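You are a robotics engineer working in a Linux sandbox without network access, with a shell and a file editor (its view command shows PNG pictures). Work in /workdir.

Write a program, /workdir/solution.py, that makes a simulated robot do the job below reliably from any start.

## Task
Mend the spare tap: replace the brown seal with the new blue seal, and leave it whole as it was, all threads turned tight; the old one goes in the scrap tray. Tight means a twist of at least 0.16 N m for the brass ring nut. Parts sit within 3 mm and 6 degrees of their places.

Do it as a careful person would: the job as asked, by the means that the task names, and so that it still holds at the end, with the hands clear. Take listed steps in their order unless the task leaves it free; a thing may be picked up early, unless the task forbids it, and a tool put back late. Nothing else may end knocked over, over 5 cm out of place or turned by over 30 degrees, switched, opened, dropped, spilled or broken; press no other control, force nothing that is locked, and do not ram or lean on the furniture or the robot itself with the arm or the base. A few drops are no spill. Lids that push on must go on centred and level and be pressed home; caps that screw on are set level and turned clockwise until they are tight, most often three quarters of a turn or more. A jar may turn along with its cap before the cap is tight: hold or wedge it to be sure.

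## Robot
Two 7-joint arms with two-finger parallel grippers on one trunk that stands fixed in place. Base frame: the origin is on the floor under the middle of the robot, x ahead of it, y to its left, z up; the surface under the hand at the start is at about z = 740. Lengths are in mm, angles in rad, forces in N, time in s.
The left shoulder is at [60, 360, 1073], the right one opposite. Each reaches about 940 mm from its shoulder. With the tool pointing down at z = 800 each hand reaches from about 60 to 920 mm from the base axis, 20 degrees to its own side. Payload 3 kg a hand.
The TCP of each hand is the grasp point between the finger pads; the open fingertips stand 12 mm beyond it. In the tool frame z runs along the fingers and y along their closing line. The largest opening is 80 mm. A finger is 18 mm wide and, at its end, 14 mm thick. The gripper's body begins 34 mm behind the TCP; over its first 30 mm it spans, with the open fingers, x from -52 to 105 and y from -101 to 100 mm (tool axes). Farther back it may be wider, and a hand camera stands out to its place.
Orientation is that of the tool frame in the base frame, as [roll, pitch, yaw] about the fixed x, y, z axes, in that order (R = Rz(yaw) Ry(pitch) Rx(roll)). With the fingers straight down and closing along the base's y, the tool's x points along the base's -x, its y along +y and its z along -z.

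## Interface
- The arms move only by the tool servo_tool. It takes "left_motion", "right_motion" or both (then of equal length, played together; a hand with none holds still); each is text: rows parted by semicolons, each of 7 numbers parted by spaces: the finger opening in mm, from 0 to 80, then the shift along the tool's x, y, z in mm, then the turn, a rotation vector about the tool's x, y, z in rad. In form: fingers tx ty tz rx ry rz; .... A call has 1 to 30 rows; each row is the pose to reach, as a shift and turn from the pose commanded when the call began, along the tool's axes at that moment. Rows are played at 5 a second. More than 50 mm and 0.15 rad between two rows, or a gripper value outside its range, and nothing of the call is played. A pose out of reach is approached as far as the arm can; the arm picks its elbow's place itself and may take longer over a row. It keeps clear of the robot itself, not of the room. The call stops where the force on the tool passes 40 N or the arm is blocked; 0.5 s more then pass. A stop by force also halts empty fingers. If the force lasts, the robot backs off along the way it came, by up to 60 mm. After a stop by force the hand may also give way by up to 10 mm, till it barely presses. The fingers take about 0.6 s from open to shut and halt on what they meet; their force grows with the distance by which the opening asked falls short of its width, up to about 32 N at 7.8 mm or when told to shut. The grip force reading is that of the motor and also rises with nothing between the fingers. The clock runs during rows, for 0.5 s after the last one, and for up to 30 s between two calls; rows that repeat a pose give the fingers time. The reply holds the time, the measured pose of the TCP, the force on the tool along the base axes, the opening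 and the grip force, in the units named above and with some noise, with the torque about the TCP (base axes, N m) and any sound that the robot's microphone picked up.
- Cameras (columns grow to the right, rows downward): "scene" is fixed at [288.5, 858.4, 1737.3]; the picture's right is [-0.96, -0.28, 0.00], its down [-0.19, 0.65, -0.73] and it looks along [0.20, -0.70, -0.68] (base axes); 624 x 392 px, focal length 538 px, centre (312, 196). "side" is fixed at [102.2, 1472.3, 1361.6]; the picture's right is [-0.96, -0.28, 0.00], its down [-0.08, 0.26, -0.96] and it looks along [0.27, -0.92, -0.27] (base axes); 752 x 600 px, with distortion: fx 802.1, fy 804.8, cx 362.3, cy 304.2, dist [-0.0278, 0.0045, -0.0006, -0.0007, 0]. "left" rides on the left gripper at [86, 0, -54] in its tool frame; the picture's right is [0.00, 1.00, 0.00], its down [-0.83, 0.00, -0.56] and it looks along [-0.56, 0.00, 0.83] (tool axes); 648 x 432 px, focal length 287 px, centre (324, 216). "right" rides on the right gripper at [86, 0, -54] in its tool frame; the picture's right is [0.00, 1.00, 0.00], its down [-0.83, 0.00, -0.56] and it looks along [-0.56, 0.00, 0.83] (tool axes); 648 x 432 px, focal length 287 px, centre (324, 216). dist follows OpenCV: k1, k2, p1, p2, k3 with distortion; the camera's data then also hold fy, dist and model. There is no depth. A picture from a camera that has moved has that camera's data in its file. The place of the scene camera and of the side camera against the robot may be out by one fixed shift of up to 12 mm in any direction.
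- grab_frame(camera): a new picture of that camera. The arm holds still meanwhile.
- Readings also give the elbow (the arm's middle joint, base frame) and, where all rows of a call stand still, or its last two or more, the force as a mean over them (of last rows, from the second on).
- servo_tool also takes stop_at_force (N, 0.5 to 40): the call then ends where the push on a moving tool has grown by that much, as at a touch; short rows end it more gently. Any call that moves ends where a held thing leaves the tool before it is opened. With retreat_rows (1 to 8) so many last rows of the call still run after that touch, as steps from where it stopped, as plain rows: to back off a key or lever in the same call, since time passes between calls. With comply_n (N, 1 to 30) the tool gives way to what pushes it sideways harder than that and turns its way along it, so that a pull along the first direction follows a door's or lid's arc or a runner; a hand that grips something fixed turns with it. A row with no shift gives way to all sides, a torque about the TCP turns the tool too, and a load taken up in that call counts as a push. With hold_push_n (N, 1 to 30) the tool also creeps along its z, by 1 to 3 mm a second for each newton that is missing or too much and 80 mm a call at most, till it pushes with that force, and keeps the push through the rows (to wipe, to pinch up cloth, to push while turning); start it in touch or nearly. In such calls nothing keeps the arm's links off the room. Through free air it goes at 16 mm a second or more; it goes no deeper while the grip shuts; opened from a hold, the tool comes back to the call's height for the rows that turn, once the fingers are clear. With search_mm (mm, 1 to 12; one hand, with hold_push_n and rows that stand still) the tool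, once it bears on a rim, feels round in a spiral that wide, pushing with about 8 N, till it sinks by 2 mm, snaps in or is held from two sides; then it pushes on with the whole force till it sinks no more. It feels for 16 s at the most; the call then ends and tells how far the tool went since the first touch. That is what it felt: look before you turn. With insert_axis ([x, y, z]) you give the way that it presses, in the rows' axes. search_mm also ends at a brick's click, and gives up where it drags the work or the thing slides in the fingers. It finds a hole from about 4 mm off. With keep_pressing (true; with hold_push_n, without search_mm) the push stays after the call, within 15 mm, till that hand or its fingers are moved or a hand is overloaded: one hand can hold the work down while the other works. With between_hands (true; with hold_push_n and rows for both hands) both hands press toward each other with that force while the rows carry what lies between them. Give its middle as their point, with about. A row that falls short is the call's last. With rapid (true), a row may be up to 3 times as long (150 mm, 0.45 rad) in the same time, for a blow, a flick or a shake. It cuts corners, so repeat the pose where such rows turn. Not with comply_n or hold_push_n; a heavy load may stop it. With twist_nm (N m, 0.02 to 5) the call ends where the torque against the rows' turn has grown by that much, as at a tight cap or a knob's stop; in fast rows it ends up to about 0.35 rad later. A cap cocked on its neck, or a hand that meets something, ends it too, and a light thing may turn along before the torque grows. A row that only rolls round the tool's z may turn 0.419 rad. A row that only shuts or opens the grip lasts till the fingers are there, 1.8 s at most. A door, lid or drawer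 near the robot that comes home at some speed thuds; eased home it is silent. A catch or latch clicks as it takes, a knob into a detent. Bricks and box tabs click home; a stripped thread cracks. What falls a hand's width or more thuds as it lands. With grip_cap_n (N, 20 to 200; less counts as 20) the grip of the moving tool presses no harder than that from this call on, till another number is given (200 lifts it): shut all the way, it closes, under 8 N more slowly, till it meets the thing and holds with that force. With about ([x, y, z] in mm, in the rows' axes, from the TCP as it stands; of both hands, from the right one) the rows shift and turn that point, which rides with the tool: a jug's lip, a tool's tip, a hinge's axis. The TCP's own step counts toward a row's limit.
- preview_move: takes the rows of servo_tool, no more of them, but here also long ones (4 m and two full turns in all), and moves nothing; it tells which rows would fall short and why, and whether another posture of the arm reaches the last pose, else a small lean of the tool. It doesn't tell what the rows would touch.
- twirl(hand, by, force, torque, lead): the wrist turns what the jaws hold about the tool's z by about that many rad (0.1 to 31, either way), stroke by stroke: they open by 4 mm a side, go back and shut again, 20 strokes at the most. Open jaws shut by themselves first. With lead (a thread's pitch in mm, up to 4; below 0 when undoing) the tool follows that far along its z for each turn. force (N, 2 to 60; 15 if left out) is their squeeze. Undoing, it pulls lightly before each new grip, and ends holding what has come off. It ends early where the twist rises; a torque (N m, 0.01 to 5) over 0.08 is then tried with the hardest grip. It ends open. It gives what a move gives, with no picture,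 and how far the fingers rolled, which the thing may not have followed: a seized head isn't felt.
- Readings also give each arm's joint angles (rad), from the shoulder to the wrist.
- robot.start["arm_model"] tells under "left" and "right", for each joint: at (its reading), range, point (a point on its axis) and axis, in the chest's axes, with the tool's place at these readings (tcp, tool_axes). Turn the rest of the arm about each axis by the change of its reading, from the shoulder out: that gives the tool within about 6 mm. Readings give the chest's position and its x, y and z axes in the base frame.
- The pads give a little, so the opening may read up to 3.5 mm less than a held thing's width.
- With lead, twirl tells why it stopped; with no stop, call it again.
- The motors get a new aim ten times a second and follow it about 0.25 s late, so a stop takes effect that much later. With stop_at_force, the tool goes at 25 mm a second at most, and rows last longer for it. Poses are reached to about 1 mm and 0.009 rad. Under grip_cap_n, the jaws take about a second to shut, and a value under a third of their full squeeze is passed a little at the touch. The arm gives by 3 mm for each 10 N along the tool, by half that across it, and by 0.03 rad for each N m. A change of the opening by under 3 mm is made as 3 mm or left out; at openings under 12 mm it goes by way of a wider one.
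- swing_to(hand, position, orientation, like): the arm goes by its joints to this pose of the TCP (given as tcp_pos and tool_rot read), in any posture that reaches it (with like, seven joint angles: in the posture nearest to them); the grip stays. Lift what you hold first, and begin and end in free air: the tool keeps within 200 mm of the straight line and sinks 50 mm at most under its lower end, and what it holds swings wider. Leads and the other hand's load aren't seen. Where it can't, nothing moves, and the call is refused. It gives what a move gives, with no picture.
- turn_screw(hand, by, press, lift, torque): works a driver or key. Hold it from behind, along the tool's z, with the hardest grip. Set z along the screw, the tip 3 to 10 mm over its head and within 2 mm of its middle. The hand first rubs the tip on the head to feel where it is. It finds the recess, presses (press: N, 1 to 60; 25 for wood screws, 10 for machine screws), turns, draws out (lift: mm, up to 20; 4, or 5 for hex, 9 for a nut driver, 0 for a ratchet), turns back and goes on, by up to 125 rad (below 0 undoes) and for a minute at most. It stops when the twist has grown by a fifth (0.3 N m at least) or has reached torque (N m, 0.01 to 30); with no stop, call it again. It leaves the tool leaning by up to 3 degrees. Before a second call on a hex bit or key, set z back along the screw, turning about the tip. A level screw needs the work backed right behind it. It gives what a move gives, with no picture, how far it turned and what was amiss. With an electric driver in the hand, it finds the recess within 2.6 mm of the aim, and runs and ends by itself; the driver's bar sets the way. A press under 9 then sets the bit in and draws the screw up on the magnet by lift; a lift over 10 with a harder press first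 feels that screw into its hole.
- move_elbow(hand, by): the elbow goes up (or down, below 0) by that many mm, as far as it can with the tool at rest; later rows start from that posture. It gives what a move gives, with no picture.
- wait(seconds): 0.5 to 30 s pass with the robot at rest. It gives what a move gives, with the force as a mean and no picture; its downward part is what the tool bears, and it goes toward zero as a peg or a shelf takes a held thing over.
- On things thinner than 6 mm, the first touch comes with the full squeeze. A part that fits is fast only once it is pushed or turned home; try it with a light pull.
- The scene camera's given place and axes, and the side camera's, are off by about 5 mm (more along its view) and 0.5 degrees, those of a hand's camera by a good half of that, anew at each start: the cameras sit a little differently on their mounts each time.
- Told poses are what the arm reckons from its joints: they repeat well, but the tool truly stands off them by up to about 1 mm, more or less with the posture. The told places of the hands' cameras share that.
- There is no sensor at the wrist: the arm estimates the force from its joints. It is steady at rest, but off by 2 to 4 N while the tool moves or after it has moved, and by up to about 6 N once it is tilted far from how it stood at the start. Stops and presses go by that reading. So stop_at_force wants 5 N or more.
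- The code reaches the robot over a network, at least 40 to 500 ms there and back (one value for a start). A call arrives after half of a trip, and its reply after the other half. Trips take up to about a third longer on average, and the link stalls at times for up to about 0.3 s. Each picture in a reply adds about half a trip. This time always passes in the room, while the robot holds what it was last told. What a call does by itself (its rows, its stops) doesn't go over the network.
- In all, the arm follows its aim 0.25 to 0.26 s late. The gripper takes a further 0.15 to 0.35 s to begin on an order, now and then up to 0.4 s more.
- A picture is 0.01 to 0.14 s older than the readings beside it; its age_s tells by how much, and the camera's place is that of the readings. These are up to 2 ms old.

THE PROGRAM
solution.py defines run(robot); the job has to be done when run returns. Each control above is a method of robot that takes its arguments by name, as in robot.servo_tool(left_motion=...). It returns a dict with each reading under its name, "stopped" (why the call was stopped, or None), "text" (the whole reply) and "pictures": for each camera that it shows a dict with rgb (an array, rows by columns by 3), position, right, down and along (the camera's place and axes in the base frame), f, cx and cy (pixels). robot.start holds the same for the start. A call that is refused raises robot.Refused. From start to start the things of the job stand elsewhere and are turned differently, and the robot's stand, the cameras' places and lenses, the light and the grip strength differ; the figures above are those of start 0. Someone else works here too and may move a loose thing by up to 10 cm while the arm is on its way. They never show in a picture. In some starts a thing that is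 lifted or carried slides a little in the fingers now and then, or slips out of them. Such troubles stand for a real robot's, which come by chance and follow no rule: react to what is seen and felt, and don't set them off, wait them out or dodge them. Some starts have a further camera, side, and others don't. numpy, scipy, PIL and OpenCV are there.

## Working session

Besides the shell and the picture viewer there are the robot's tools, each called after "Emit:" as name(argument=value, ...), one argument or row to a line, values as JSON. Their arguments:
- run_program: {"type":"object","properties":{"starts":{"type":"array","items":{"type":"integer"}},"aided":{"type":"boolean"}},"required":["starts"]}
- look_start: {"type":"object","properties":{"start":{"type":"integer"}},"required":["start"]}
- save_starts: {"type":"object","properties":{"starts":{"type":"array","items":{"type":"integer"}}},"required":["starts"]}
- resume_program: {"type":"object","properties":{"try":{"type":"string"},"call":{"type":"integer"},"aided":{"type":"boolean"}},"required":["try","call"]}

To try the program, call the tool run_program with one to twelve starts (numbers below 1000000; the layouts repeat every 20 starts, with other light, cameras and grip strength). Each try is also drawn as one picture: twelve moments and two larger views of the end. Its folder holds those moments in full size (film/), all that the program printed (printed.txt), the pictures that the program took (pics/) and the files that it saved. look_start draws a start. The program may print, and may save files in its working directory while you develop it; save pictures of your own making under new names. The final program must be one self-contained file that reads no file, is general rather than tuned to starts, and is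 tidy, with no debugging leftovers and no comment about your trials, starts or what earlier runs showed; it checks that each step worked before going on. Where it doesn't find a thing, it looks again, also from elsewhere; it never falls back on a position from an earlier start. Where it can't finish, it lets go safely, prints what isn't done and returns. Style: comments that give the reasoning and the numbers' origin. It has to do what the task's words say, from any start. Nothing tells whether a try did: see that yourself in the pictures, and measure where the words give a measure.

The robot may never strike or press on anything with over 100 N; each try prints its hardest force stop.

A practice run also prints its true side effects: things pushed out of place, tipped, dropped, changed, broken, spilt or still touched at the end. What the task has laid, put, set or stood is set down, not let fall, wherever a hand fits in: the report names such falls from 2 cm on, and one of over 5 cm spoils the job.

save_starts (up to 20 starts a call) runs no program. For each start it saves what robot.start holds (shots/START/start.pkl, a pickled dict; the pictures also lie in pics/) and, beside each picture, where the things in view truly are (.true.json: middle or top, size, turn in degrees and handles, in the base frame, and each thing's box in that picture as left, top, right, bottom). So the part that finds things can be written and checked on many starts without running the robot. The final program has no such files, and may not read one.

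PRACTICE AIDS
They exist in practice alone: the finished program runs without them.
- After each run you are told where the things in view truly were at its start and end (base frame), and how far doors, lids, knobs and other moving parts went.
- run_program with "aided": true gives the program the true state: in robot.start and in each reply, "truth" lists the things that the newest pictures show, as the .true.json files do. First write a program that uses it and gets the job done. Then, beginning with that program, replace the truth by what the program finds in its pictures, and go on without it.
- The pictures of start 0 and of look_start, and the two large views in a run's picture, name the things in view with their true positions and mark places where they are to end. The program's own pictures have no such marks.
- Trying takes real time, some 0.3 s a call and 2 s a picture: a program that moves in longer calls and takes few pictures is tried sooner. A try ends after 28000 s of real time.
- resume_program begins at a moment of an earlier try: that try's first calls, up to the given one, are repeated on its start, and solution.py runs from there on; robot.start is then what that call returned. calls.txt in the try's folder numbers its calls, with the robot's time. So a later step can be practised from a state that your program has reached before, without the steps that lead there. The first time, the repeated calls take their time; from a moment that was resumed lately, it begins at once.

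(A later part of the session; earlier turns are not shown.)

```bash
cd /workdir && sed -n 1,400p src/e_job.py
```

```text
# --------------------------------------------------------------------------
# The job.
# --------------------------------------------------------------------------

ATTEMPTS = 8
LEFT_REST = np.array([480.0, 380.0, 1080.0])
LOOKOUTS = [(620, -130), (620, 60), (600, -330), (450, -100)]    # at 1100, they cover the bench
# Parts are laid out in rows before the tap and to its right, far end first: the handle comes off
# first, and its lever needs the room. 75 between them lets the open fingers in.
PARKING = [(x, y) for x in (-150, -240) for y in (-320, -245, -170, -95)]
HANDOVER = [(-250, y) for y in (60, -10, 130, 200)]
CLEARING = [(-320, -260), (-320, -340)]     # with room all round, to set a toppled part upright
OVERVIEWS = [(-190, -280), (-190, 60)]      # from 430 over these, the camera sees the whole bench
PARKING_YAW = 90
PEG_HEADING = 200           # on the peg the spout points away from the tap and the leaflet
SEAL_TILT = 60              # leaning so, the hand passes the stem and reaches the foot of the post
ANY_YAW = range(0, 360, 15)


def rim_grip(part, pose):
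    """Where to take a part by its round body, and the yaws from which the work can go on.

    The fingers close along a level diameter, with the camera on the side that the top leans to.
    They take a toppled handle or spout by the rim of its underside, clear of the lever or tube.
    """
    if part is HANDLE and pose.lean < TOPPLED:
        return pose.at(0, 0, part.hold), [pose.heading + 180]
    if pose.lean < ASKEW:
        return pose.at(0, 0, part.hold), ANY_YAW
    grip = pose.at(0, 0, -1 if part.shape.rods else part.face[1] / 2)
    if pose.lean < 180 - TOPPLED:
        return grip, [heading_of(pose.axis) + 180]
    return grip, [pose.heading + 90, pose.heading - 90] if part.shape.rods else ANY_YAW


def carrying_grip(part, pose):
    """The same for lifting a part; the spout is taken by its tube, which is nearer its weight."""
    if part is not SPOUT:
        return rim_grip(part, pose)
    start, end, _ = TUBE[0]
    return pose.at(TUBE_GRIP, 0, part.hold), [heading_of(pose.at(*end) - pose.at(*start))]


def next_yaws(part, pose):
    """The yaws for what comes next: turning a part up if it lies, else taking it to the tap."""
    return (rim_grip if pose.lean > TOPPLED else carrying_grip)(part, pose)[1]


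def hand_underside(width):
    """Points on the open hand in the tool frame, from the task's figures and the pictures."""
    # Fingertips, knuckles, palm, the box behind it, the camera: x from and to, half of y, and z.
    faces = [(-9, 9, width / 2 + 24, 12), (-12, 12, width / 2 + 36, -8), (-31, 31, 100, -34),
             (-52, -20, 18, -44), (20, 106, 15, -51)]
    return np.array([(x, y, z) for back, front, side, z in faces
                     for x in np.linspace(back, front, 6) for y in np.linspace(-side, side, 15)])


def both_ways(yaws):
    return [yaw + turn for turn in (0, 180) for yaw in yaws]


def stands(part, pose):
    """Whether a part can be taken as for mounting it. The spout always tips onto its nozzle."""
    if part is SPOUT:
        return pose.lean < TOPPLED and abs(np.degrees(pose.frame[2, 1])) < ASKEW
    return pose.lean < ASKEW / 2


class Job:
    def __init__(self, robot):
        self.left, self.right = Hand(robot, 'left'), Hand(robot, 'right')
        self.tap = self.peg = None          # the post's axis at z = 0; the pose of the peg's plate
        self.home = {}                      # by name: each part's pose on the finished tap
        self.where = {}                     # by name: where each part is, or was last
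        self.lost = {NEW_SEAL.name}         # the parts that have to be looked for
        self.spots = []                     # free places on the table
        self.clearing = self.tray = None
        self.overviews = []                 # of the bench as it was, to tell where a part has fallen
        self.setbacks = 0                   # each one changes the side from which to look and grip

    # ---- Looking round ----

    def survey(self):
        """Find the tap, calibrate the right camera on its handle, and find room for the parts."""
        self.left.travel(LEFT_REST, 0, 0, 20)
        hand = self.right
        hand.opening = 70
        for place in LOOKOUTS:
            hand.rise(CLEAR)
            hand.travel(np.array([*place, 1100.0]), 0, 0, 20)
            views = [hand.view()]
            handle = find_handle(views[0], HANDLE.seat)
            if handle:
                break
        else:
            raise Trouble('the tap is not to be seen')
        dot = handle.base + HANDLE.face[1] * UP
        views += [hand.look_at(dot, distance, yaw) for yaw, distance in ((0, 200), (0, 150), (180, 150))]
        self.tap, hand.mount = calibrate(views, hand.shift, dot)
        lever = with_heading(views, HANDLE, Pose(at_height(self.tap, HANDLE.seat))).heading
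        # Two more views, the last as near as a held part, settle the error along the line of sight.
        for height in (70, 8):
            hand.travel(at_height(self.tap, dot[2] + height), nearest_turn(lever + 180, MID_YAW))
            views.append(hand.view())
        self.tap, hand.mount = calibrate(views, hand.shift, dot)
        for part in (HANDLE, DOME, NUT, SLIP_RING, SPOUT, OLD_SEAL):
            pose = Pose(at_height(self.tap, part.seat))
            self.home[part.name] = with_heading(views[:4], part, pose) if part.shape.rods else pose
        self.where = {**self.home, NEW_SEAL.name: Pose(at_height(self.tap - [150, -50, 0], RAILS))}
        self.home[NEW_SEAL.name] = self.home[OLD_SEAL.name]

        self.overviews = [self.overview(offset) for offset in OVERVIEWS]
        self.clearing = self.free_spots(hand, CLEARING)[0][0]
        self.spots, view = self.free_spots(hand, PARKING)
        self.find_peg([*views[:2], view])

    def find_peg(self, views):
        """The peg stands beside the block, in line with it. It is wood on wood, so it is found by
        its plate, and then measured from close by and from three sides."""
        hand, bench = self.right, self.home[HANDLE.name].frame
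        guess = Pose(at_height(self.tap + bench @ [180, 80, 0], TABLE), bench)
        for reach in (50, 150):
            rough = fit(views, PEG, guess, (reach, reach, 0, 0, 0, 8))
            hand.opening = 78
            views = [hand.look_at(at_height(rough.base, PEG_TOP), 190, yaw) for yaw in (0, 90, 180)]
            self.peg = fit(views, PEG, rough, (6, 6, 0, 0, 0, 4))
            if self.peg.score > 0.2:
                return
        raise Trouble('the peg for the spout is not to be seen')

    def on_tap(self, pose):
        return apart(pose.base, self.tap) < 28 and pose.base[2] > BLOCK_TOP + 5

    def on_peg(self, pose):
        return apart(pose.base, self.peg.base) < 12 and pose.base[2] > PEG_PLATE - 5

    def overview(self, offset):
        hand = self.right
        hand.opening = 78
        eye = at_height(hand.within(self.tap + [*offset, 0], REACH - 220), TABLE + 430)
        hand.swing(eye, 0, 26, CAMERA)
        return hand.view()

    def locate(self, part):
        """Where a part is; it is looked for if it has been out of sight or has slipped."""
        if part.name in self.lost:
            self.clear_away(self.left)
            pose = self.look_on_posts(part)
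            if not pose or pose.score < PLAIN:
                pose = best([pose, self.look_on_bench(part)], GLIMPSED)
            if not pose:
                raise Trouble(f'the {part.name} is not to be seen')
            self.where[part.name] = pose
            self.lost.discard(part.name)
        return self.where[part.name]

    def look_on_posts(self, part):
        """A part that was last over the tap or the peg may have fallen onto it."""
        self.right.opening = 78
        posts = [(at_height(self.tap, part.seat), STEM_TOP)]
        if part is SPOUT:
            posts.append((at_height(self.peg.base, PEG_PLATE), PEG_TOP))
        return best((find_on_post(
            self.right.look_round(at_height(foot, top - 30), 30 * (self.setbacks % 3)), part, foot, top)
            for foot, top in posts if apart(foot, self.where[part.name].base) < 80), GLIMPSED)

    def sightings(self, part):
        """Patches on the bench that may be a part, each with the overview that shows it."""
        for k in np.roll(range(len(OVERVIEWS)), self.setbacks + (part is NEW_SEAL)):
            view = self.overview(OVERVIEWS[k])
            mask = tints(view)[1] if part is NEW_SEAL else new_edges(view, self.overviews[k])
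            unknown = mask.astype(np.uint8)
            for *top, radius in self.bodies(part):
                ends = view.project([top, top - 25 * UP]).astype(int)
                cv2.line(unknown, *ends, 0, int(2 * (radius + 3) * view.focal / (view.eye - top)[2]))
            # The smallest part, a seal, marks about 300 pixels.
            places = [view.on_level(pixel, TABLE + 15) for pixel in patches(unknown, 130)]
            for place in sorted(places, key=partial(apart, self.where[part.name].base))[:3]:
                yield place, view, KDTree(np.argwhere(mask)[:, ::-1])

    def look_on_bench(self, part):
        """Find a part's posture from above a patch, and measure it from two sides."""
        hand, found = self.right, None
        for place, overview, marks in self.sightings(part):
            def allowed(pose):
                points = pose.base + outline(looks(part, pose), pose, overview.eye)[0]
                return (np.mean(marks.query(overview.project(points))[0] < 4) > 0.6
                        and min(pose.base[2], *points[:, 2]) > TABLE - 8
                        and apart(np.array(self.bodies(part))[:, :3], pose.base).min() > 15)

            view = hand.look_down(place, hand.azimuth(place) + 80 * (self.setbacks % 2))
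            rough = find_from_afar(view, part, place, allowed)
            if rough:
                middle = rough.at(0, 0, part.face[1] / 2)
                views = hand.look_round(middle, 30 * (self.setbacks % 3))
                found = best([found, find_lying(views, part, *sight_box(view, middle, 10), allowed)])
                if found and found.score > PLAIN:
                    break
        if not found:
            return None
        floors = [TABLE, RAILS, BLOCK_TOP]
        if self.tray is not None and apart(found.base, self.tray) < 50:
            floors = [TRAY_FLOOR]
        return settled(found, min(floors, key=lambda z: abs(z - found.base[2])))

    def bodies(self, part):
        """The post, the peg and all other parts as upright discs: x, y, top and radius."""
        discs = [(*at_height(self.tap, z), 29) for z in (STEM_TOP, POST_TOP, POST_TOP - 28)]
        discs.append((*at_height(self.peg.base, PEG_TOP), 20))
        for other in (HANDLE, DOME, NUT, SLIP_RING, SPOUT, OLD_SEAL):
            pose = self.where[other.name]
            if other is not part and other.name not in self.lost:
                discs.append((*pose.base + other.face[1] * UP, 29))
                for start, end, _ in other.shape.rods:
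                    discs += [(*pose.at(*point) + 10 * UP, 12)
                              for point in np.linspace(start, np.multiply(end, [1.3, 1, 1]), 8)]
        return discs

    def obstacles(self, part):
        """What a hand has to miss on its way down: these and the block."""
        bench = Pose(at_height(self.tap, BLOCK_TOP), self.home[HANDLE.name].frame)
        block = [(*bench.at(x, y, 0), 2)
                 for x in np.linspace(-73, 73, 13) for y in np.linspace(-50, 50, 9)]
        return np.array(block + self.bodies(part))

    def way_in(self, hand, part, grip, yaws, tilts=(0,)):
        """Of these yaws and tilts, the easiest that keep the hand 12 clear of everything on its
        way down, or else as clear as can be; and that clearance."""
        discs, underside = self.obstacles(part), hand_underside(part.width)
        preferred = PARKING_YAW - 60 * (self.setbacks % 3)

        def room(yaw, tilt):
            points = (grip + underside @ attitude(yaw, 0, tilt).T)[:, None]
            return np.min(apart(points, discs[:, :3]) - discs[:, 3],
                          where=discs[:, 2] > points[..., 2] - 4, initial=12)

        ways = [(yaw, tilt, room(yaw, tilt)) for yaw in hand.easy_yaws(grip, yaws) for tilt in tilts]
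        return max(ways, key=lambda way: way[2] - 0.3 * abs(way[1]) - 0.001 * abs(way[0] - preferred),
                   default=(None, None, -np.inf))

    # ---- Taking and laying down ----

    def clear_away(self, hand):
        """Make room for the other hand."""
        hand.rise(CLEAR)
        if hand is self.left and apart(hand.at, LEFT_REST) > 10:
            hand.travel(LEFT_REST, 0, 0, 20)
        elif hand is self.right:
            hand.travel(at_height(self.tap + [-130, -280, 0], CLEAR + 35), 30, 0, 0)

    def fetch(self, part, hand):
        """Get a part upright into the hand and up to the travelling height, from wherever it is."""
        for _ in range(ATTEMPTS):
            pose = self.locate(part)
            if part is SPOUT and (self.on_tap(pose) or self.on_peg(pose)):
                return self.lift_spout(pose)
            grip, yaws = carrying_grip(part, pose)
            if self.on_tap(pose):
                self.draw_off(part, pose)
                if pose.lean < ASKEW and part not in SEALS:
                    return None
                self.put_aside(self.right)
            elif apart(grip, hand.shoulder) > REACH:
                self.move_aside(self.left if hand is self.right else self.right, part, pose)
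            elif stands(part, pose) and self.way_in(hand, part, grip, yaws)[2] > -3:
                return self.lift_spout(pose) if part is SPOUT else self.pick_up(hand, part, pose)
            elif pose.lean > 70 and self.ready_to_turn(part, pose):
                self.turn_up(part, pose)
            else:
                self.move_aside(hand, part, pose)
        raise Trouble(f'the {part.name} cannot be set upright')

    def grasp(self, hand, part, pose, z, width=None, leeway=3):
        """Go down to z with open fingers, shut them, and check by their gap what they hold."""
        self.lost.add(part.name)
        if hand.feel(z, force=8) > z + leeway:
            raise Trouble(f'the fingers met something on their way to the {part.name}')
        opening, gap = hand.opening, hand.fingers(0)
        widths = (part.width, SQUASHED) if part in SEALS else (width or part.width,)
        if min(abs(gap - width) for width in widths) > leeway:
            hand.fingers(opening)
            raise Trouble(f'the fingers closed to {gap:.0f}, which is not the {part.name}')
        hand.hold(part, pose)

    def hover(self, hand, part, grip, yaw, opening):
        """Bring the open hand over a part, with the other hand out of the way."""
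        self.clear_away(self.left if hand is self.right else self.right)
        self.lost.add(part.name)
        hand.opening = opening
        hand.rise(CLEAR)
        hand.travel(at_height(grip, CLEAR), yaw, 0, 0)

    def pick_up(self, hand, part, pose):
        """Take a part that lies flat. It may have been moved, so look again just before."""
        grip, yaws = carrying_grip(part, pose)
        self.hover(hand, part, grip, self.way_in(hand, part, grip, yaws)[0], part.width + 20)
        hand.travel(grip + 50 * UP)
        view = hand.view()
        seen = best([fit([view], part.shape, pose, (14, 14, 0, 0, 0, 10 if part.shape.rods else 0),
                         accept=partial(has_colour, view, part))])
        if not seen:
            raise Trouble(f'the {part.name} is no longer where it was')
        # The left camera is not calibrated, and may be 6 off.
        if apart(seen.base, pose.base) > (1.5 if hand is self.right else 8) or part is HANDLE:
            pose = seen
        grip = pose.at(0, 0, part.hold)
        hand.travel(grip + 24 * UP)
        self.grasp(hand, part, pose, grip[2])
        hand.rise(CLEAR)

    # ---- Parts that have fallen ----

    def turning_yaw(self):
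        """At this yaw the hand leans both ways over the clearing, with the elbow at ease."""
        return self.right.azimuth(self.clearing) - 70

    def ready_to_turn(self, part, pose):
        grip, yaws = rim_grip(part, pose)
        return (apart(grip, self.clearing) < 50 + overhang(part)
                and min(abs(nearest_turn(yaw - self.turning_yaw(), 0)) for yaw in yaws) < 25)

    def move_aside(self, hand, part, pose):
        """Take a part as it lies, and put it down where there is room, facing the right way."""
        grip, yaws = carrying_grip(part, pose)
        # On the block, a part is too near the tap for an upright hand.
        yaw, tilt, _ = self.way_in(hand, part, grip, both_ways(yaws), (0, -25, 45))
        self.hover(hand, part, grip, yaw, part.width + 20)
        hand.travel(tilt=tilt)
        hand.travel(grip + 40 * UP)
        self.grasp(hand, part, pose, max(grip[2], TABLE + (17 if tilt else 14)), leeway=6)
        self.put_aside(hand)

    def put_aside(self, hand):
        """Lower the held part onto bare table, however it is held, and let it settle."""
        part = hand.load[0]
        hand.rise(CLEAR)
        if hand is self.right and part is not OLD_SEAL:
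            yaws = [nearest_turn(hand.angles[0] + self.turning_yaw() - yaw, MID_YAW)
                    for yaw in next_yaws(part, hand.held)]
            spot, yaw = self.clearing, min(yaws, key=abs)
        else:
            spot = self.free_spots(hand, HANDOVER)[0][0]
            yaw = hand.azimuth(spot) + 30
        hand.travel(at_height(spot, CLEAR), yaw)
        hand.travel(at_height(spot + hand.at - hand.held.at(overhang(part), 0, 0), TABLE + 90))
        hand.feel(TABLE + 14)
        self.where[part.name] = hand.held
        hand.fingers(78)
        hand.rise(CLEAR)

    def turn_up(self, part, pose):
        """Turn a part a quarter toward upright: take it leaning one way, lay it leaning the other.

        Over a table the hand can lean by 30 toward its camera and by 56 away from it.
        """
        hand = self.right
        grip, yaws = rim_grip(part, pose)
        yaw = min((nearest_turn(yaw, self.turning_yaw()) for yaw in yaws),
                  key=lambda yaw: abs(yaw - self.turning_yaw()))
        # Taken near the fingertips, so that they do not reach the table before it.
        grip = grip - 5 * attitude(yaw, 0, -30)[:, 2]
        width = SLEEVE if part is SPOUT else part.width
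        self.hover(hand, part, grip, yaw, width + 20)
        hand.travel(grip + 40 * UP, tilt=-30)
        self.grasp(hand, part, pose, max(grip[2], TABLE + 17), width, leeway=4)
        hand.rise(TABLE + 65)
        # The last turn may fall short, as the part then rights itself; that lets the hand go lower.
        tilt, lowest = (56, 21) if pose.lean > 135 else (50, 17)
        hand.travel(tilt=tilt, turn=5)
        hand.feel(TABLE + lowest)
        self.where[part.name] = hand.held
        hand.fingers(78)
        hand.go(hand.aim + 45 * toward(yaw) + 5 * UP, step=8)
        hand.rise(CLEAR)

    def tap_yaw(self):
        """With this yaw the fingers close square to the spout, and so stay clear of its tube."""
        return nearest_turn(self.home[SPOUT.name].heading, MID_YAW)

    def draw_off(self, part, pose):
        """Take a part off the post with the right hand, straight from above."""
        hand, (grip, yaws) = self.right, rim_grip(part, pose)
        if part in SEALS:
            grip = pose.at(0, 0, 4)             # deep, as it will sag on leaving the stem
        # Lower than this, the palm would come down on the stem.
        grip[2] = max(grip[2], STEM_TOP - 33)
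        if pose.lean > ASKEW:
            yaw = self.way_in(hand, part, grip, both_ways(yaws))[0]
        else:
            yaw = nearest_turn(yaws[0], MID_YAW) if part is HANDLE else self.tap_yaw()
        self.hover(hand, part, grip, yaw, part.width + 20)
        hand.travel(grip + 20 * UP)
        self.grasp(hand, part, pose, grip[2])
        if part is NUT:
            self.unscrew()
        elif part in (HANDLE, DOME) and pose.base[2] < part.seat + 1 and not pose.score:
            # The fingers have centred on a part that is fast: that places the axis best of all.
            self.tap = hand.centred(self.tap)
```

```bash
cd /workdir && sed -n 400,760p src/e_job.py
```

```text
            self.tap = hand.centred(self.tap)
        if hand.held.base[2] < STEM_TOP and part not in SEALS:
            hand.go(hand.aim + (STEM_TOP + 4 - hand.held.base[2]) * UP, step=5)
        hand.rise(CLEAR)

    def unscrew(self):
        """Turn the nut back in strokes, rising with its thread, until a light pull lifts it."""
        hand, (first, last) = self.right, (-60, 220)
        for _ in range(8):
            hand.go(hand.aim + PITCH * (last - hand.angles[0]) / 360 * UP, yaw=last)
            z = hand.aim[2]
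            if hand.feel(z + 9, force=8) > z + 6:
                return
            hand.go(at_height(hand.aim, z))
            nut = Pose(at_height(self.tap, hand.held.base[2]))
            hand.fingers(NUT.width + 20)
            hand.travel(at_height(self.tap, z), first, 0, 0)
            self.grasp(hand, NUT, nut, z)
        hand.fingers(NUT.width + 20)
        raise Trouble('the ring nut does not come free')

    def free_spots(self, hand, offsets):
        """These places beside the tap, with those first where a picture shows bare table."""
        spots = [at_height(self.tap + [x, y, 0], TABLE) for x, y in offsets]
        view = hand.look_down(np.mean(spots, axis=0), 0)
        return sorted(spots, key=lambda spot: clutter(view, spot) > 0.03), view

    def park(self):
        """Set the part that the right hand holds on the first free parking spot."""
        hand, part = self.right, self.right.load[0]
        taken = np.array([pose.base for name, pose in self.where.items() if name != part.name])
        for spot in self.spots:
            if apart(taken, spot).min() > 60:
                hand.rise(CLEAR)
                hand.travel(at_height(spot, CLEAR), PARKING_YAW)
                if self.lay(hand, spot):
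                    return
        raise Trouble(f'there is no free place for the {part.name}')

    def lay(self, hand, spot, opening=None):
        """Lower the held part onto a spot and let go, unless it meets something well above."""
        hand.check_load()
        hand.carry(spot + 25 * UP)
        if hand.lower(spot[2] - 3, spot[2] + 3) > spot[2] + 9:
            return False
        pose = Pose(at_height(hand.held.base, spot[2]), level(hand.held.heading))
        self.release(hand, hand.load[0], pose, opening)
        return True

    def release(self, hand, part, pose, opening=None):
        self.where[part.name] = pose
        self.lost.discard(part.name)
        hand.fingers(opening or part.width + 20)
        hand.rise(CLEAR)

    def take_off(self, part):
        self.fetch(part, self.right)
        if part is SPOUT:
            self.hang_spout(at_height(self.peg.base, PEG_PLATE), PEG_TOP, PEG_END, PEG_HEADING)
        else:
            self.park()

    # ---- Putting parts back ----

    def thread_on(self, foot, top, enough, heading=None):
        """Lower the held part over a post that ends at top, until its underside is below enough.

        The holes have under 1 mm of play, about as much as the arm's own error, so a part often
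        lands on the rim first; the arm's spiral search then finds the way in.
        """
        hand = self.right
        for _ in range(3):
            hand.check_load()
            hand.carry(at_height(foot, top + 6), heading)
            if apart(hand.held.base, foot) > 0.6:
                hand.adopt()
                hand.carry(at_height(foot, top + 6), heading)
            for _ in range(3):
                if hand.lower(foot[2] - 6, enough) > enough:
                    hand.check_load()
                if hand.held.base[2] <= enough:
                    return
                before = hand.at[2]
                hand.search(8)
                if hand.held.base[2] <= enough:
                    return
                if hand.at[2] > before - 1.5:
                    break
            hand.go(hand.aim + (top + 6 - hand.held.base[2]) * UP, step=6)
        raise Trouble(f'the {hand.load[0].name} does not go on')

    def put_on(self, part):
        hand, home = self.right, self.home[part.name]
        self.fetch(part, hand)
        snaps = hand.snaps
        heading = home.heading if part is HANDLE else None
        hand.travel(at_height(self.tap, CLEAR), nearest_turn(home.heading + 180, MID_YAW)
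                    if part is HANDLE else self.tap_yaw())
        self.thread_on(at_height(self.tap, part.seat), STEM_TOP, part.seat + part.slack, heading)
        if part is NUT:
            self.tighten()
        elif part is not SLIP_RING:
            self.press_home(snaps)
        self.release(hand, part, self.seated(part))
        self.inspect(part)

    def press_home(self, snaps):
        """The dome and the handle are clips; by the task, 24 N is the most that one needs."""
        hand = self.right
        for force in (26, 32):
            hand.go(hand.aim - 20 * UP, step=1.5, stop_at_force=force)
            if hand.snaps > snaps:
                return
        raise Trouble(f'the {hand.load[0].name} did not snap home')

    def tighten(self):
        """Screw the nut down, to about twice the 0.16 N m that the task asks for."""
        hand = self.right
        hand.load = None
        for _ in range(4):
            wrist = hand.reading('joint angles')[-1]
            stopped = hand.call('twirl', hand=hand.side, by=25, force=20, torque=0.3, lead=PITCH)
            hand.angles[0] -= np.degrees(hand.reading('joint angles')[-1] - wrist)
            hand.adopt()
            hand.opening = hand.gap
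            if 'twist' in stopped:
                return
        raise Trouble('the ring nut does not get tight')

    def seated(self, part):
        return self.home[part.name]._replace(base=at_height(self.tap, part.seat))

    def inspect(self, part):
        """Check by sight that a part sits in its place; in doubt, look for it from other sides."""
        home = self.seated(part)

        def in_place(pose):
            return self.on_tap(pose) and pose.lean < 7 and pose.base[2] < part.seat + part.slack + 3

        spread = (1, 1, 8, 6, 6, 10 if part.shape.rods else 0)
        seen = confirm(self.right.view(), part.shape, home, spread)
        if seen.score < GLIMPSED or not in_place(seen):
            self.lost.add(part.name)
            if not in_place(self.locate(part)):
                raise Trouble(f'the {part.name} does not sit in its place')
        self.where[part.name] = home

    # ---- The spout ----

    def lift_spout(self, pose):
        """Take the spout by its tube, level it so that its sleeve runs free, and draw it off."""
        hand, grip = self.right, carrying_grip(SPOUT, pose)[0]
        self.hover(hand, SPOUT, grip, nearest_turn(pose.heading, MID_YAW), 45)
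        # It may have swivelled. The tube's weight cocks the sleeve by the 2 degrees of its play.
        heading = with_heading([hand.view()], SPOUT, pose, 15).heading
        if abs(nearest_turn(heading - pose.heading, 0)) < 5:
            heading = pose.heading
        dip = max(2, -np.degrees(np.arcsin(pose.frame[2, 0])))
        pose = Pose(pose.base, leaning(heading, dip))
        grip = pose.at(TUBE_GRIP, 0, SPOUT.hold + 2)
        hand.travel(grip + 25 * UP, nearest_turn(heading, hand.angles[0]), 0, dip - 2)
        self.grasp(hand, SPOUT, pose, grip[2])
        hand.go(hand.held.base + 4 * UP, tilt=hand.righting()[2], point=hand.load[1].base)
        top = POST_TOP if self.on_tap(pose) else PEG_TOP
        hand.go(hand.aim + (top + 6 - hand.held.base[2]) * UP, step=5)
        hand.rise(CLEAR)

    def hang_spout(self, foot, top, end, heading):
        """Lower the held spout over a post that has this end, and let go of it.

        A push of 4 N on the sleeve turns the spout in the pads, so it cannot feel for the post.
        Instead the camera looks down the sleeve and sees both, and its own error drops out.
        """
        hand = self.right
        for _ in range(ATTEMPTS):
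            hand.rise(CLEAR)
            hand.carry(at_height(foot, STEM_TOP + 22), heading)
            hand.check_load()
            hand.carry(at_height(foot, top + 5), heading, step=20)
            seen = fit([hand.view()], end, Pose(at_height(foot, TABLE)), (6, 6, 0, 0, 0, 0))
            if seen.score > SEEN:
                foot = at_height(seen.base, foot[2])
            hand.carry(at_height(foot, top + 5), heading)
            hand.lower(top - 8)
            sleeve = fit([hand.view()], SPOUT.shape, hand.held, (4, 1.5, 9, 2, 9, 0), level(heading))
            if (sleeve.score > SEEN and sleeve.base[2] < top - 4
                    and hand.lower(foot[2] - 4, foot[2] + 2) < foot[2] + 10):
                self.release(hand, SPOUT, Pose(foot, level(heading)), 45)
                return
        raise Trouble('the spout does not go on')

    def put_on_spout(self):
        home = self.seated(SPOUT)
        self.fetch(SPOUT, self.right)
        self.hang_spout(home.base, POST_TOP, POST_END, home.heading)
        self.inspect(SPOUT)

    def swing_back(self, part, x, z, width):
        """The nut drags the spout round a little, and the handle may turn as it goes on. Shut on
        the tube or lever at (x, z), the fingers centre it where it stood."""
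        hand, home = self.right, self.seated(part)
        grip = home.at(x, 0, z)
        self.hover(hand, part, grip, nearest_turn(home.heading + 180, MID_YAW), 78)
        hand.travel(grip + 30 * UP)
        self.grasp(hand, part, home, grip[2], width)
        self.release(hand, part, home, 45)

    # ---- The seals ----

    def lift_old_seal(self):
        """Take the old seal off the post with the left hand; False if it is not there.

        Down on the flange the pads reach it only with a corner. That will not hold once it leaves
        the stem, squashes and sags by 10. So it is first hung on the post's rim and taken anew.
        """
        hand, yaw, axis = self.left, 105, self.tap
        back = toward(yaw)
        self.clear_away(self.right)
        hand.opening = 76
        hand.rise(CLEAR)
        hand.travel(at_height(axis + 120 * back, CLEAR + 55), yaw, 0, 45)
        hand.travel(at_height(axis + 5 * back, CLEAR - 15), tilt=SEAL_TILT)
        # At this height the fingers' corners just clear the flange.
        hand.travel(at_height(hand.aim, OLD_SEAL.seat + 30), step=20)
        try:
            self.grasp(hand, OLD_SEAL, self.seated(OLD_SEAL), OLD_SEAL.seat + 15.5)
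        except Trouble:
            return False
        # The fingers have centred on the seal: that is where this arm has the axis.
        axis = hand.centred(axis)
        hand.go(at_height(axis + 5 * back, POST_TOP + 22), step=6)
        hand.go(at_height(axis + 13 * back, POST_TOP + 22), step=4)
        hand.feel(POST_TOP + 5, POST_TOP + 20, force=5, step=2)
        hand.fingers(60)
        hung = Pose(at_height(axis + 9 * back, POST_TOP - 12), leaning(yaw, 42))
        hand.travel(at_height(hung.base, POST_TOP + 9))
        self.grasp(hand, OLD_SEAL, hung, POST_TOP - 6)
        # Leaning back by the angle at which it hangs will level it, just below the fingertips.
        to_tool = attitude(0, 0, SEAL_TILT - 42).T
        hand.load = OLD_SEAL, Pose(to_tool @ (-18 * UP), to_tool)
        hand.go(at_height(axis + 6 * back, POST_TOP + 9), step=4)
        # From here on briskly: sagging back onto the stem, it would jump round and jam on a finger.
        hand.rise(CLEAR)
        return True

    def may_be_on_flange(self):
        """Brown on brass is easier felt than seen, but a seal that hangs on the rim shows well."""
        if apart(self.where[OLD_SEAL.name].base, self.tap) > 80:
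            return False
        self.clear_away(self.left)
        pose = OLD_SEAL.name in self.lost and self.look_on_posts(OLD_SEAL)
        return not pose or pose.lean < ASKEW

    def scrap_old_seal(self):
        hand = self.left
        self.clear_away(self.right)
        self.look_for_tray()
        if not (self.may_be_on_flange() and self.lift_old_seal()):
            pose = self.locate(OLD_SEAL)
            if apart(pose.base, self.tray) < 48 and pose.base[2] < TRAY_RIM - 10:
                return
            self.fetch(OLD_SEAL, hand)
        # The tray is loose, so make sure that it is still there.
        for _ in range(3):
            hand.carry(self.tray + 110 * UP)
            seen = find_tray(hand.view())
            if seen is not None and apart(seen, self.tray) < 15:
                break
            self.look_for_tray()
        if not self.lay(hand, self.tray, 56):
            raise Trouble('something is in the way over the scrap tray')
        if fit([hand.view()], OLD_SEAL.shape, Pose(self.tray), (20, 20, 8, 0, 0, 0)).score < GLIMPSED:
            self.lost.add(OLD_SEAL.name)
            raise Trouble('the brown seal does not show in the tray')

    def look_for_tray(self):
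        near = self.tap + [50, 200, 0] if self.tray is None else self.tray
        for x, y in [(-40, 0), (-100, 100), (-100, -150), (-250, 0)]:
            tray = find_tray(self.left.look_down(near + [x, y, 0], 105))
            if tray is not None:
                self.tray = tray
                return
        raise Trouble('the scrap tray is not to be seen')

    def put_on_new_seal(self):
        """Thread the new seal on from above, then lean the hand over to take it down the post."""
        hand, pose = self.right, self.locate(NEW_SEAL)
        if self.on_tap(pose) and pose.base[2] < POST_TOP - 25:
            return                      # it has slipped, and run down the post by itself
        self.fetch(NEW_SEAL, hand)
        hand.travel(at_height(self.tap, CLEAR), -90)
        hand.carry(at_height(self.tap, STEM_TOP + 4))
        # The grip squashes it flat, but it springs round again with the stem inside.
        hand.lower(POST_TOP + 12)
        if hand.fingers(0) < NEW_SEAL.width - 4:
            raise Trouble('the blue seal missed the stem')
        self.thread_on(at_height(self.tap, POST_TOP - 8), POST_TOP + 4, POST_TOP - 8)
        hand.lower(POST_TOP - 14)
        # The post keeps the seal level while the pads turn on it; going a little too far and
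        # back takes out the drag.
        middle = hand.load[1].base + 4 * hand.load[1].axis
        for tilt in (SEAL_TILT + 8, SEAL_TILT):
            hand.go(tilt=tilt, point=middle, turn=3)
        # The rubber drags on the post with up to 10 N.
        hand.feel(NEW_SEAL.seat + 10, NEW_SEAL.seat + 17, force=15)
        self.release(hand, NEW_SEAL, self.seated(NEW_SEAL), 60)
        hand.travel(at_height(self.tap, CLEAR), tilt=0)
        self.inspect(NEW_SEAL)

    # ---- The whole ----

    def let_go(self):
        """After trouble: put down what the hands hold, open them and draw them back."""
        for hand in (self.left, self.right):
            if hand.load:
                self.put_aside(hand)
            if hand.opening < 20:
                hand.fingers(76)
            hand.rise(CLEAR)

    def steps(self):
        stack = (HANDLE, DOME, NUT, SLIP_RING)
        return [('find the tap', self.survey),
                *[(f'take off the {part.name}', partial(self.take_off, part))
                  for part in (*stack, SPOUT)],
                ('put the brown seal in the scrap tray', self.scrap_old_seal),
                ('put on the blue seal', self.put_on_new_seal),
                ('put on the spout', self.put_on_spout),
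                *[(f'put on the {part.name}', partial(self.put_on, part)) for part in stack[::-1]],
                ('swing the spout back', partial(self.swing_back, SPOUT, 115, 59, SPOUT.width)),
                ('swing the lever back', partial(self.swing_back, HANDLE, 72, 31, LEVER_WIDTH))]

    def attempt(self, name, step):
        for count in range(ATTEMPTS):
            try:
                if count:
                    self.let_go()
                step()
                return True
            except Trouble as trouble:
                print(f'Trying to {name}: {trouble}.')
                self.setbacks += 1
                if isinstance(trouble, Slip):
                    self.where[trouble.part.name] = trouble.pose
        return False


def run(robot):
    job = Job(robot)
    steps = job.steps()
    while steps and job.attempt(*steps[0]):
        steps.pop(0)
    job.attempt('let go', job.let_go)
    if steps:
        print('Not done: ' + '; '.join(name for name, _ in steps) + '.')
    else:
        print('The tap is mended.')
```

```bash
cd /workdir && cat dev/x7.py dev/mk.py dev/spy.py dev/sub.py dev/tr.sh dev/pic.py dev/mont.py; ls runs/070_start36; cat runs/070_start36/printed.txt | tail -80
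```

```text
def T():
    return [v for k,v in _S['truth'].items() if 'swivel' in k][0]
def show(spy, job, tag):
    spy.grab_frame(camera='scene'); spy.grab_frame(camera='right'); t=T()
    print(_S['n'],tag,np.round(job.right.at-job.tap),'gap',job.right.gap,'spout',np.round(np.array(t['centre'])-job.tap),t['tilt'],t['yaw'])
def true_pose(job):
    hand=job.right; v=hand.look_down(job.clearing,0); t=T(); c=np.array(t['centre'],float); out=[]
    for pitch,roll in ((6,90),(6,-90)) if abs(t['tilt']-90)<20 else ((17,0),) if t['tilt']<90 else ((-14,180),):
        R=Rotation.from_euler('ZYX',[t['yaw'],pitch,roll],True).as_matrix(); p=Pose(c-R@[78,0,41.5],R)
        out.append(p._replace(score=fit([v],looks(SPOUT,p),p,(2,2,2,2,2,2)).score))
    job.where['spout']=best(out,-1); return job.where['spout']
def topple(job):
    hand=job.right; pose=job.where['spout']
    job.lift_spout(pose); hand.travel(at_height(job.clearing,CLEAR),20); hand.travel(at_height(job.clearing,TABLE+85),roll=55); hand.fingers(78); hand.rise(CLEAR); hand.travel(roll=0)
def experiment(job, spy):
    hand=job.right; part=SPOUT
    for zg,back,up,last in VARS:
        for _ in range(5):
            pose=true_pose(job) if 'done' in _S else job.where['spout']; _S['done']=1
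            if pose.lean<35: topple(job)
            elif not job.ready_to_turn(part,pose): job.move_aside(hand,part,pose)
            else: break
        print('--',zg,back,up,last,'lean %.0f'%pose.lean)
        grip, yaws = rim_grip(part, pose); grip=pose.at(0,0,zg)
        yaw=min((nearest_turn(y,-70) for y in yaws),key=lambda y:abs(y+70))
        grip = grip - back * attitude(yaw, 0, -30)[:, 2]
        job.hover(hand, part, grip, yaw, 70)
        hand.travel(grip + 40 * UP, tilt=-30)
        try: job.grasp(hand, part, pose, max(grip[2], TABLE + 17), SLEEVE, leeway=4)
        except Trouble as e: print(e); hand.rise(CLEAR); continue
        show(spy,job,'grasped')
        hand.rise(TABLE + up); show(spy,job,'risen')
        hand.travel(tilt=10, turn=5); show(spy,job,'half')
        hand.travel(tilt=last, turn=5); show(spy,job,'turned')
        hand.feel(TABLE + (17 if last<55 else 21)); show(spy,job,'down')
        hand.fingers(78); show(spy,job,'open')
        hand.go(hand.aim + 45 * toward(yaw) + 5 * UP, step=8); hand.rise(CLEAR)
VARS=[(-1,5,65,50),(4,0,65,56),(4,0,110,56)]
# mk.py            -> final program;  mk.py spy -> with logging;  mk.py RUN STEPWORDS [LASTWORDS|experiment.py] -> resume build
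import sys,glob,pickle,os
src=''.join(open(f).read() for f in sorted(glob.glob('/workdir/src/*.py')))
a=sys.argv[1:]
if a: src+=open('/workdir/dev/spy.py').read()
if a and a[0].endswith('.py'):
    src+=open(a[0]).read()+'\n_run=lambda spy: experiment(Job(spy), spy)\n'
elif len(a)>1:
    st=pickle.load(open(glob.glob('/workdir/runs/'+a[0]+'*/states.pkl')[0],'rb'))
    n,(name,state)=[(n,s) for n,s in st.items() if a[1] in s[0]][0]
    last=None
    if len(a)>2 and a[2].endswith('.py'): src+=open(a[2]).read()
    elif len(a)>2: last=a[2]
    import base64,json
    d=glob.glob('/workdir/runs/'+a[0]+'*')[0]; L=pickle.load(open(d+'/log.pkl','rb')); pics=sorted(glob.glob(d+'/pics/*.png')); pics=pics[len(pics)-len(L):]
    ov=[]
    for e,p in zip(L,pics):
        if e['tag'].startswith('survey') and 'overview' in e['tag']:
            j=json.load(open(p[:-4]+'.json')); j=j['camera'] if isinstance(j.get('camera'),dict) else j
            ov.append((base64.b64encode(open(p,'rb').read()).decode(),{k:j[k] for k in ('f','cx','cy','position','right','down','along')}))
    q=pickle.load(open(glob.glob("/workdir/runs/"+os.environ.get("FROM",a[0])+"*")[0]+"/q.pkl","rb"))
    state=dict(state,overviews=ov,joints={'left':[0.168,-0.26,0.134,2.361,0.04,1.04,0.278],'right':[0.199,0.002,0.077,2.021,0.0,1.117,0.274]})
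    if os.environ.get('CALL'):
        n=int(os.environ['CALL']); state['lostnow']=os.environ['LOST']
    src+='RESUME = %r\n'%((n,name,state,last),); print('call',n,name)
import os
if os.environ.get('DROPS'): src+='DROPS = %s\n'%os.environ['DROPS']
compile(src,'solution.py','exec'); open('/workdir/solution.py','w').write(src)


# ======================= development wrapper (not part of the program) =======================
import sys as _sys, pickle as _pickle, inspect as _inspect, traceback as _tb, re as _re
np.set_printoptions(precision=1, suppress=True, linewidth=200)
_run, _Job = run, Job
_S = dict(n=0, truth={}, log=[], job=None, t=0, states={})
_NAMES = {'handle': 'chrome handle', 'dome': 'dome cover', 'ring nut': 'ring nut', 'slip ring': 'slip ring', 'spout': 'swivel spout', 'brown seal': 'brown seal', 'blue seal': 'blue seal'}
def _true(name):
    t = [v for k, v in _S['truth'].items() if _NAMES[name] in k]
    if not t: return None
    t = t[0]; c = np.array(t['centre'], float)
    b = c - {'handle': 37.2, 'spout': 78.2}.get(name, 0) * toward(t['yaw']) - UP * {'handle': 18.3, 'spout': 41, 'dome': 12, 'ring nut': 8.5}.get(name, 4)
    if name == 'spout': b = c - leaning(t['yaw'], t['tilt']) @ [78, 0, 41.5]
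    return b, t['tilt'], t['yaw']
def _stack():
    f = _sys._getframe(2); out = []
    while f:
        n = f.f_code.co_name
        if n not in ('call', 'play', 'go', 'run', 'attempt', '<listcomp>', '<genexpr>', '<module>', 'f', '_resume') and f.f_code.co_filename == _stack.__code__.co_filename: out.append(n)
        f = f.f_back
    return '/'.join(out[::-1])
class _Spy:
    def __init__(s, robot, trace): s.r, s.trace, s.start, s.Refused = robot, trace, robot.start, robot.Refused
    def __getattr__(s, tool):
        def f(**kw):
            where = _stack(); job = _S['job']; drop = False
            if tool == 'servo_tool' and DROPS:
                side = 'left' if 'left_motion' in kw else 'right'; h = getattr(job, side)
                rng = _S.setdefault('rng', np.random.default_rng(int(sum(s.start['right_tcp_pos']) * 10 + np.asarray(s.start['pictures']['right']['rgb']).sum() % 1000 if 'pictures' in s.start and s.start['pictures'] else 0)))
                if h.load and where.endswith(('rise', 'travel')) and _S.get('drops', {}).get(h.load[0].name, 0) < 2 and 'put_aside' not in where and 'turn_up' not in where and rng.random() < DROPS * (2 if where.endswith('rise') else 1):
                    rows = kw[side + '_motion'].split('; '); rows = rows[:rng.integers(len(rows)) + 1]; last = rows[-1].split(' ', 1)[1]
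                    kw = {side + '_motion': '; '.join(rows + ['%.1f %s' % (min(max(h.gap + 6, 56 if h.load[0] in SEALS else 0), 80), last)] * 4)}; drop = True
                    _S.setdefault('drops', {})[h.load[0].name] = _S.get('drops', {}).get(h.load[0].name, 0) + 1
            r = getattr(s.r, tool)(**kw); _S['n'] += 1
            if drop: r = dict(r, stopped='the held thing left the tool'); print('  DROP @%d' % _S['n'], h.load[0].name, '/'.join(where.split('/')[-3:]), np.round(np.array(r[side + '_tcp_pos']) - job.tap))
            t = r.get('truth') or []
            if isinstance(t, dict): t = t.get('things', t)
            now = {x['name']: x for x in t}
            if tool == 'grab_frame':
                _S['truth'].update(now); h = getattr(job, kw['camera'], None)
                _S['log'].append(dict(n=_S['n'], tag=where, cam=kw['camera'], truth=now, at=h and h.at, axes=h and h.axes, gap=h and h.gap, mount=h and h.mount, shift=h.shift if h and h.shifts else None, tap=job.tap, load=h and h.load and (h.load[0].name, tuple(h.held))))
                print(_S['n'], where, 'PIC', kw['camera'], file=s.trace)
            elif 'left_tcp_pos' in r:
                side = kw.get('hand') or ('left' if 'left_motion' in kw else 'right'); _S['t'] = r['time']; _S.setdefault('q', []).append((_S['n'], side, r[side + '_joint angles'], r[side + '_elbow'], r[side + '_tcp_pos'], r[side + '_tool_rot']))
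                ex = [x for x in r['text'].split('\n') if x and not x.startswith(('left', 'right', 'chest', 'time', 'stopped', 'stops so', 'hardest press'))]
                opts = {k: v for k, v in kw.items() if not k.endswith('motion') and k != 'hand'}
                a = Rotation.from_matrix(Rotation.from_euler('xyz', r[side + '_tool_rot']).as_matrix() @ FINGERS_DOWN).as_euler('ZXY', degrees=True)
                print(_S['n'], where, side[0], 't%.0f' % r['time'], np.array(r[side + '_tcp_pos']) - (job.tap if job.tap is not None else 0), a, 'F', np.array(r[side + '_force']), 'Tz', r[side + '_torque'][2], 'gap', r[side + '_finger_gap'], 'E%d,%d,%d' % tuple(r[side + '_elbow']), opts or '', _re.sub(r'stopped in row (\d+) \(\w+ hand\): ', r'r\1 ', r['stopped'] or '')[:70], ex or '', file=s.trace)
            s.trace.flush()
            return r
        return f
class Job(_Job):
    def __init__(s, robot):
        _S['job'] = s; _Job.__init__(s, robot)
    def attempt(s, name, step):
        _S['states'][_S['n']] = (name, _dump(s))
        print('##', _S['n'], name, file=_S['trace'])
        return _Job.attempt(s, name, step)
def _dump(s):
    hands = {h.side: dict(aim=h.aim.tolist(), angles=h.angles.tolist(), opening=float(h.opening), shift=h.shift.tolist() if h.shifts else None, mount=h.mount.tolist()) for h in (s.left, s.right)}
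    P = lambda p: p and (p.base.tolist(), p.frame.tolist(), float(p.score))
    return dict(hands=hands, tap=None if s.tap is None else s.tap.tolist(), peg=P(s.peg), home={k: P(v) for k, v in s.home.items()}, where={k: P(v) for k, v in s.where.items()}, lost=sorted(s.lost), spots=[x.tolist() for x in s.spots], clearing=None if s.clearing is None else s.clearing.tolist(), tray=None if s.tray is None else s.tray.tolist())
def _load(s, d):
    P = lambda p: p and Pose(np.array(p[0]), np.array(p[1]), p[2])
    s.tap = np.array(d['tap']); s.peg = P(d['peg']); s.home = {k: P(v) for k, v in d['home'].items()}; s.where = {k: P(v) for k, v in d['where'].items()}; s.lost = set(d['lost']); s.spots = [np.array(x) for x in d['spots']]
    s.clearing = np.array(d.get('clearing') or at_height(s.tap + [*CLEARING[0], 0], TABLE)); s.tray = d.get('tray') and np.array(d['tray'])
    for h in (s.left, s.right):
        e = d['hands'][h.side]; h.aim, h.angles, h.opening, h.mount = np.array(e['aim']), np.array(e['angles']), e['opening'], np.array(e['mount']); h.shifts = [np.array(e['shift'])] * 5 if e['shift'] else []
    import base64
    for data, j in d.get('overviews', []):
        s.overviews.append(View(dict(j, rgb=cv2.imdecode(np.frombuffer(base64.b64decode(data), np.uint8), 1)[:, :, ::-1]), s.right.shift, s.right.mount))
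    for h in (s.left, s.right):
        h.robot.start = dict(h.robot.start); h.robot.start[h.side + '_joint angles'] = d['joints'][h.side]
        if 'lostnow' in d:
            h.angles[0] = 72; h.adopt(); h.opening = min(h.gap, 80); s.lost.add(d['lostnow'])
_check = Hand.check_load
def _cl(h):
    before = h.held; n = _S['n']; _check(h); t = _true(h.load[0].name); A = level(h.angles[0]); p = h.held
    print('     load', h.load[0].name, 'moved', A.T @ (p.base - before.base), 'axis', np.degrees(A.T @ p.axis)[:2], 'head %.1f score %.2f base z %.1f' % (p.heading, p.score, p.base[2]), ('ERR %s true tilt %s yaw %s' % (A.T @ (p.base - t[0]), t[1], t[2])) if t and n != _S['n'] else '', file=_S['trace'])
_cl.__name__ = 'check_load'; Hand.check_load = _cl
_loc = _Job.locate
def _lo(job, part):
    was = part.name in job.lost; p = _loc(job, part)
    if was:
        t = [v for k, v in _S['truth'].items() if _NAMES[part.name] in k]; t = t[0] if t else dict(centre=[0, 0, 0], tilt=-1, yaw=0)
        c = p.at(*{'handle': [37.2, 0, 18.3], 'spout': [78, 0, 41.5]}.get(part.name, [0, 0, part.face[1] / 2]))
        print('  @%d %s at %s err %s lean %.0f/%d head %.0f/%d score %.2f' % (_S['n'], part.name, np.round(p.base - job.tap), c - t['centre'], p.lean, t['tilt'], p.heading, t['yaw'], p.score))
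    return p
_lo.__name__ = 'locate'; _Job.locate = _lo
class _Tee:
    def __init__(s, *f): s.f = f
    def write(s, x):
        for f in s.f: f.write(x)
    def flush(s): pass
RESUME = None
DROPS = 0
def run(robot):
    out = _sys.stdout; _S['trace'] = tr = open('trace.txt', 'w'); _sys.stdout = _Tee(out, tr)
    try:
        spy = _Spy(robot, tr)
        if RESUME is None: _run(spy)
        else: _resume(spy)
    except Exception: _tb.print_exc(file=_sys.stdout)
    finally:
        print('t=%.0f calls=%d' % (_S['t'], _S['n'])); _sys.stdout = out; tr.close(); _pickle.dump(_S['log'], open('log.pkl', 'wb')); _pickle.dump(_S.get('q'), open('q.pkl', 'wb')); _pickle.dump(_S['states'], open('states.pkl', 'wb'))
def _resume(spy):
    n, name, state, last = RESUME; _S['n'] = n
    job = Job(spy); _load(job, state)
    if 'experiment' in globals(): return experiment(job, spy)
    steps = job.steps(); names = [s[0] for s in steps]
    for s in steps[names.index(name):names.index(last) + 1 if last else None]:
        if not job.attempt(*s): print('FAILED', s[0]); break

def sub(p, old, new, end=None):
    s=open(p).read()
    if end is not None:
        i=s.index(old); j=s.index(end,i); s=s[:i]+new+s[j:]
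    else:
        assert s.count(old)==1,(s.count(old),old); s=s.replace(old,new)
    open(p,'w').write(s)
A,B,C,D,E=['/workdir/src/'+n for n in ('a_head.py','b_vision.py','c_find.py','d_hand.py','e_job.py')]
#!/bin/bash
# tr.sh RUN FROM TO : compact trace between two call numbers
awk -v a=$2 -v b=$3 '{n=($1=="##")?$2:$1} n ~ /^[0-9]+$/ {c=n+0} c>=a && c<=b' /workdir/runs/$1*/trace.txt | sed -E "s/[a-z_]+\/([a-z_]+\/[a-z_]+) /\1 /; s/^([0-9]+) ([a-z_]+\/)+([a-z_]+\/[a-z_]+) /\1 \3 /; s/the force on the tool changed.*(\[|$)/TOUCH /; s/ +/ /g; s/\[ /[/g; s/'stop_at_force': /f/; s/ Tz [-0-9.]+//" | cut -c1-${4:-170}
# pic.py RUN N : file name of the picture taken at call N
import pickle,glob,sys
def files(run):
    d=glob.glob('/workdir/runs/'+run+'*')[0] if not run.endswith('/') else '/workdir/runs/'+run
    L=pickle.load(open(d+'/log.pkl','rb')); pics=sorted(glob.glob(d+'/pics/*.png')); pics=pics[len(pics)-len(L):]
    return {e['n']:p for e,p in zip(L,pics)}
if __name__=='__main__':
    f=files(sys.argv[1]); print(' '.join(f[int(n)] for n in sys.argv[2:]))
import sys, cv2, numpy as np
# mont.py out cols scale files[:x0,y0,x1,y1]
out, cols, sc = sys.argv[1], int(sys.argv[2]), float(sys.argv[3])
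ims=[]
for f in sys.argv[4:]:
    c=None
    if ':' in f: f,c=f.split(':'); c=[int(v) for v in c.split(',')]
    im=cv2.imread(f)
    if c: im=im[c[1]:c[3],c[0]:c[2]]
    im=cv2.resize(im,None,fx=sc,fy=sc,interpolation=cv2.INTER_CUBIC if sc>1 else cv2.INTER_AREA)
    cv2.putText(im,'/'.join(f.split('/')[-3::2])[-30:],(3,12),0,0.42,(0,255,255),1)
    ims.append(im)
h=max(i.shape[0] for i in ims); w=max(i.shape[1] for i in ims)
ims=[cv2.copyMakeBorder(i,0,h-i.shape[0],0,w-i.shape[1],0) for i in ims]
while len(ims)%cols: ims.append(np.zeros_like(ims[0]))
cv2.imwrite(out,np.vstack([np.hstack(ims[i:i+cols]) for i in range(0,len(ims),cols)]))
calls.txt
film
film.png
log.pkl
pics
printed.txt
q.pkl
solution.py
states.pkl
trace.txt
-- -1 5 65 50 lean 90
246 grasped [-251. -240.  771.] gap 50.5 spout [-336. -222.  758.] 90 -165.0
249 risen [-251. -240.  805.] gap 50.1 spout [-334. -227.  772.] 112 -163.0
252 half [-251. -241.  805.] gap 49.6 spout [-336. -220.  786.] 92 -164.0
255 turned [-251. -240.  805.] gap 49.8 spout [-337. -217.  818.] 52 -172.0
259 down [-251. -241.  761.] gap 49.8 spout [-337. -217.  773.] 52 -172.0
262 open [-251. -241.  761.] gap 77.8 spout [-340. -214.  758.] 91 -174.0
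-- 4 0 65 56 lean 90
272 grasped [-259. -243.  768.] gap 50.5 spout [-340. -214.  758.] 90 -174.0
275 risen [-260. -243.  804.] gap 50.0 spout [-338. -221.  774.] 111 -170.0
278 half [-259. -243.  805.] gap 49.8 spout [-340. -209.  801.] 71 -178.0
281 turned [-259. -243.  805.] gap 49.8 spout [-339. -220.  833.] 24 175.0
284 down [-260. -243.  760.] gap 49.8 spout [-339. -219.  789.] 25 175.0
287 open [-260. -243.  760.] gap 78.0 spout [-354. -200.  760.] 107 -179.0
-- 4 0 110 56 lean 90
298 grasped [-273. -243.  768.] gap 50.5 spout [-351. -208.  758.] 90 -180.0
301 risen [-273. -244.  850.] gap 49.8 spout [-350. -216.  822.] 107 -176.0
304 half [-273. -243.  850.] gap 49.8 spout [-350. -205.  849.] 67 177.0
307 turned [-273. -244.  850.] gap 49.8 spout [-350. -216.  878.] 21 170.0
311 down [-273. -244.  761.] gap 49.8 spout [-351. -215.  788.] 21 170.0
314 open [-273. -244.  760.] gap 77.8 spout [-365. -202.  757.] 90 -178.0
t=608 calls=316
```

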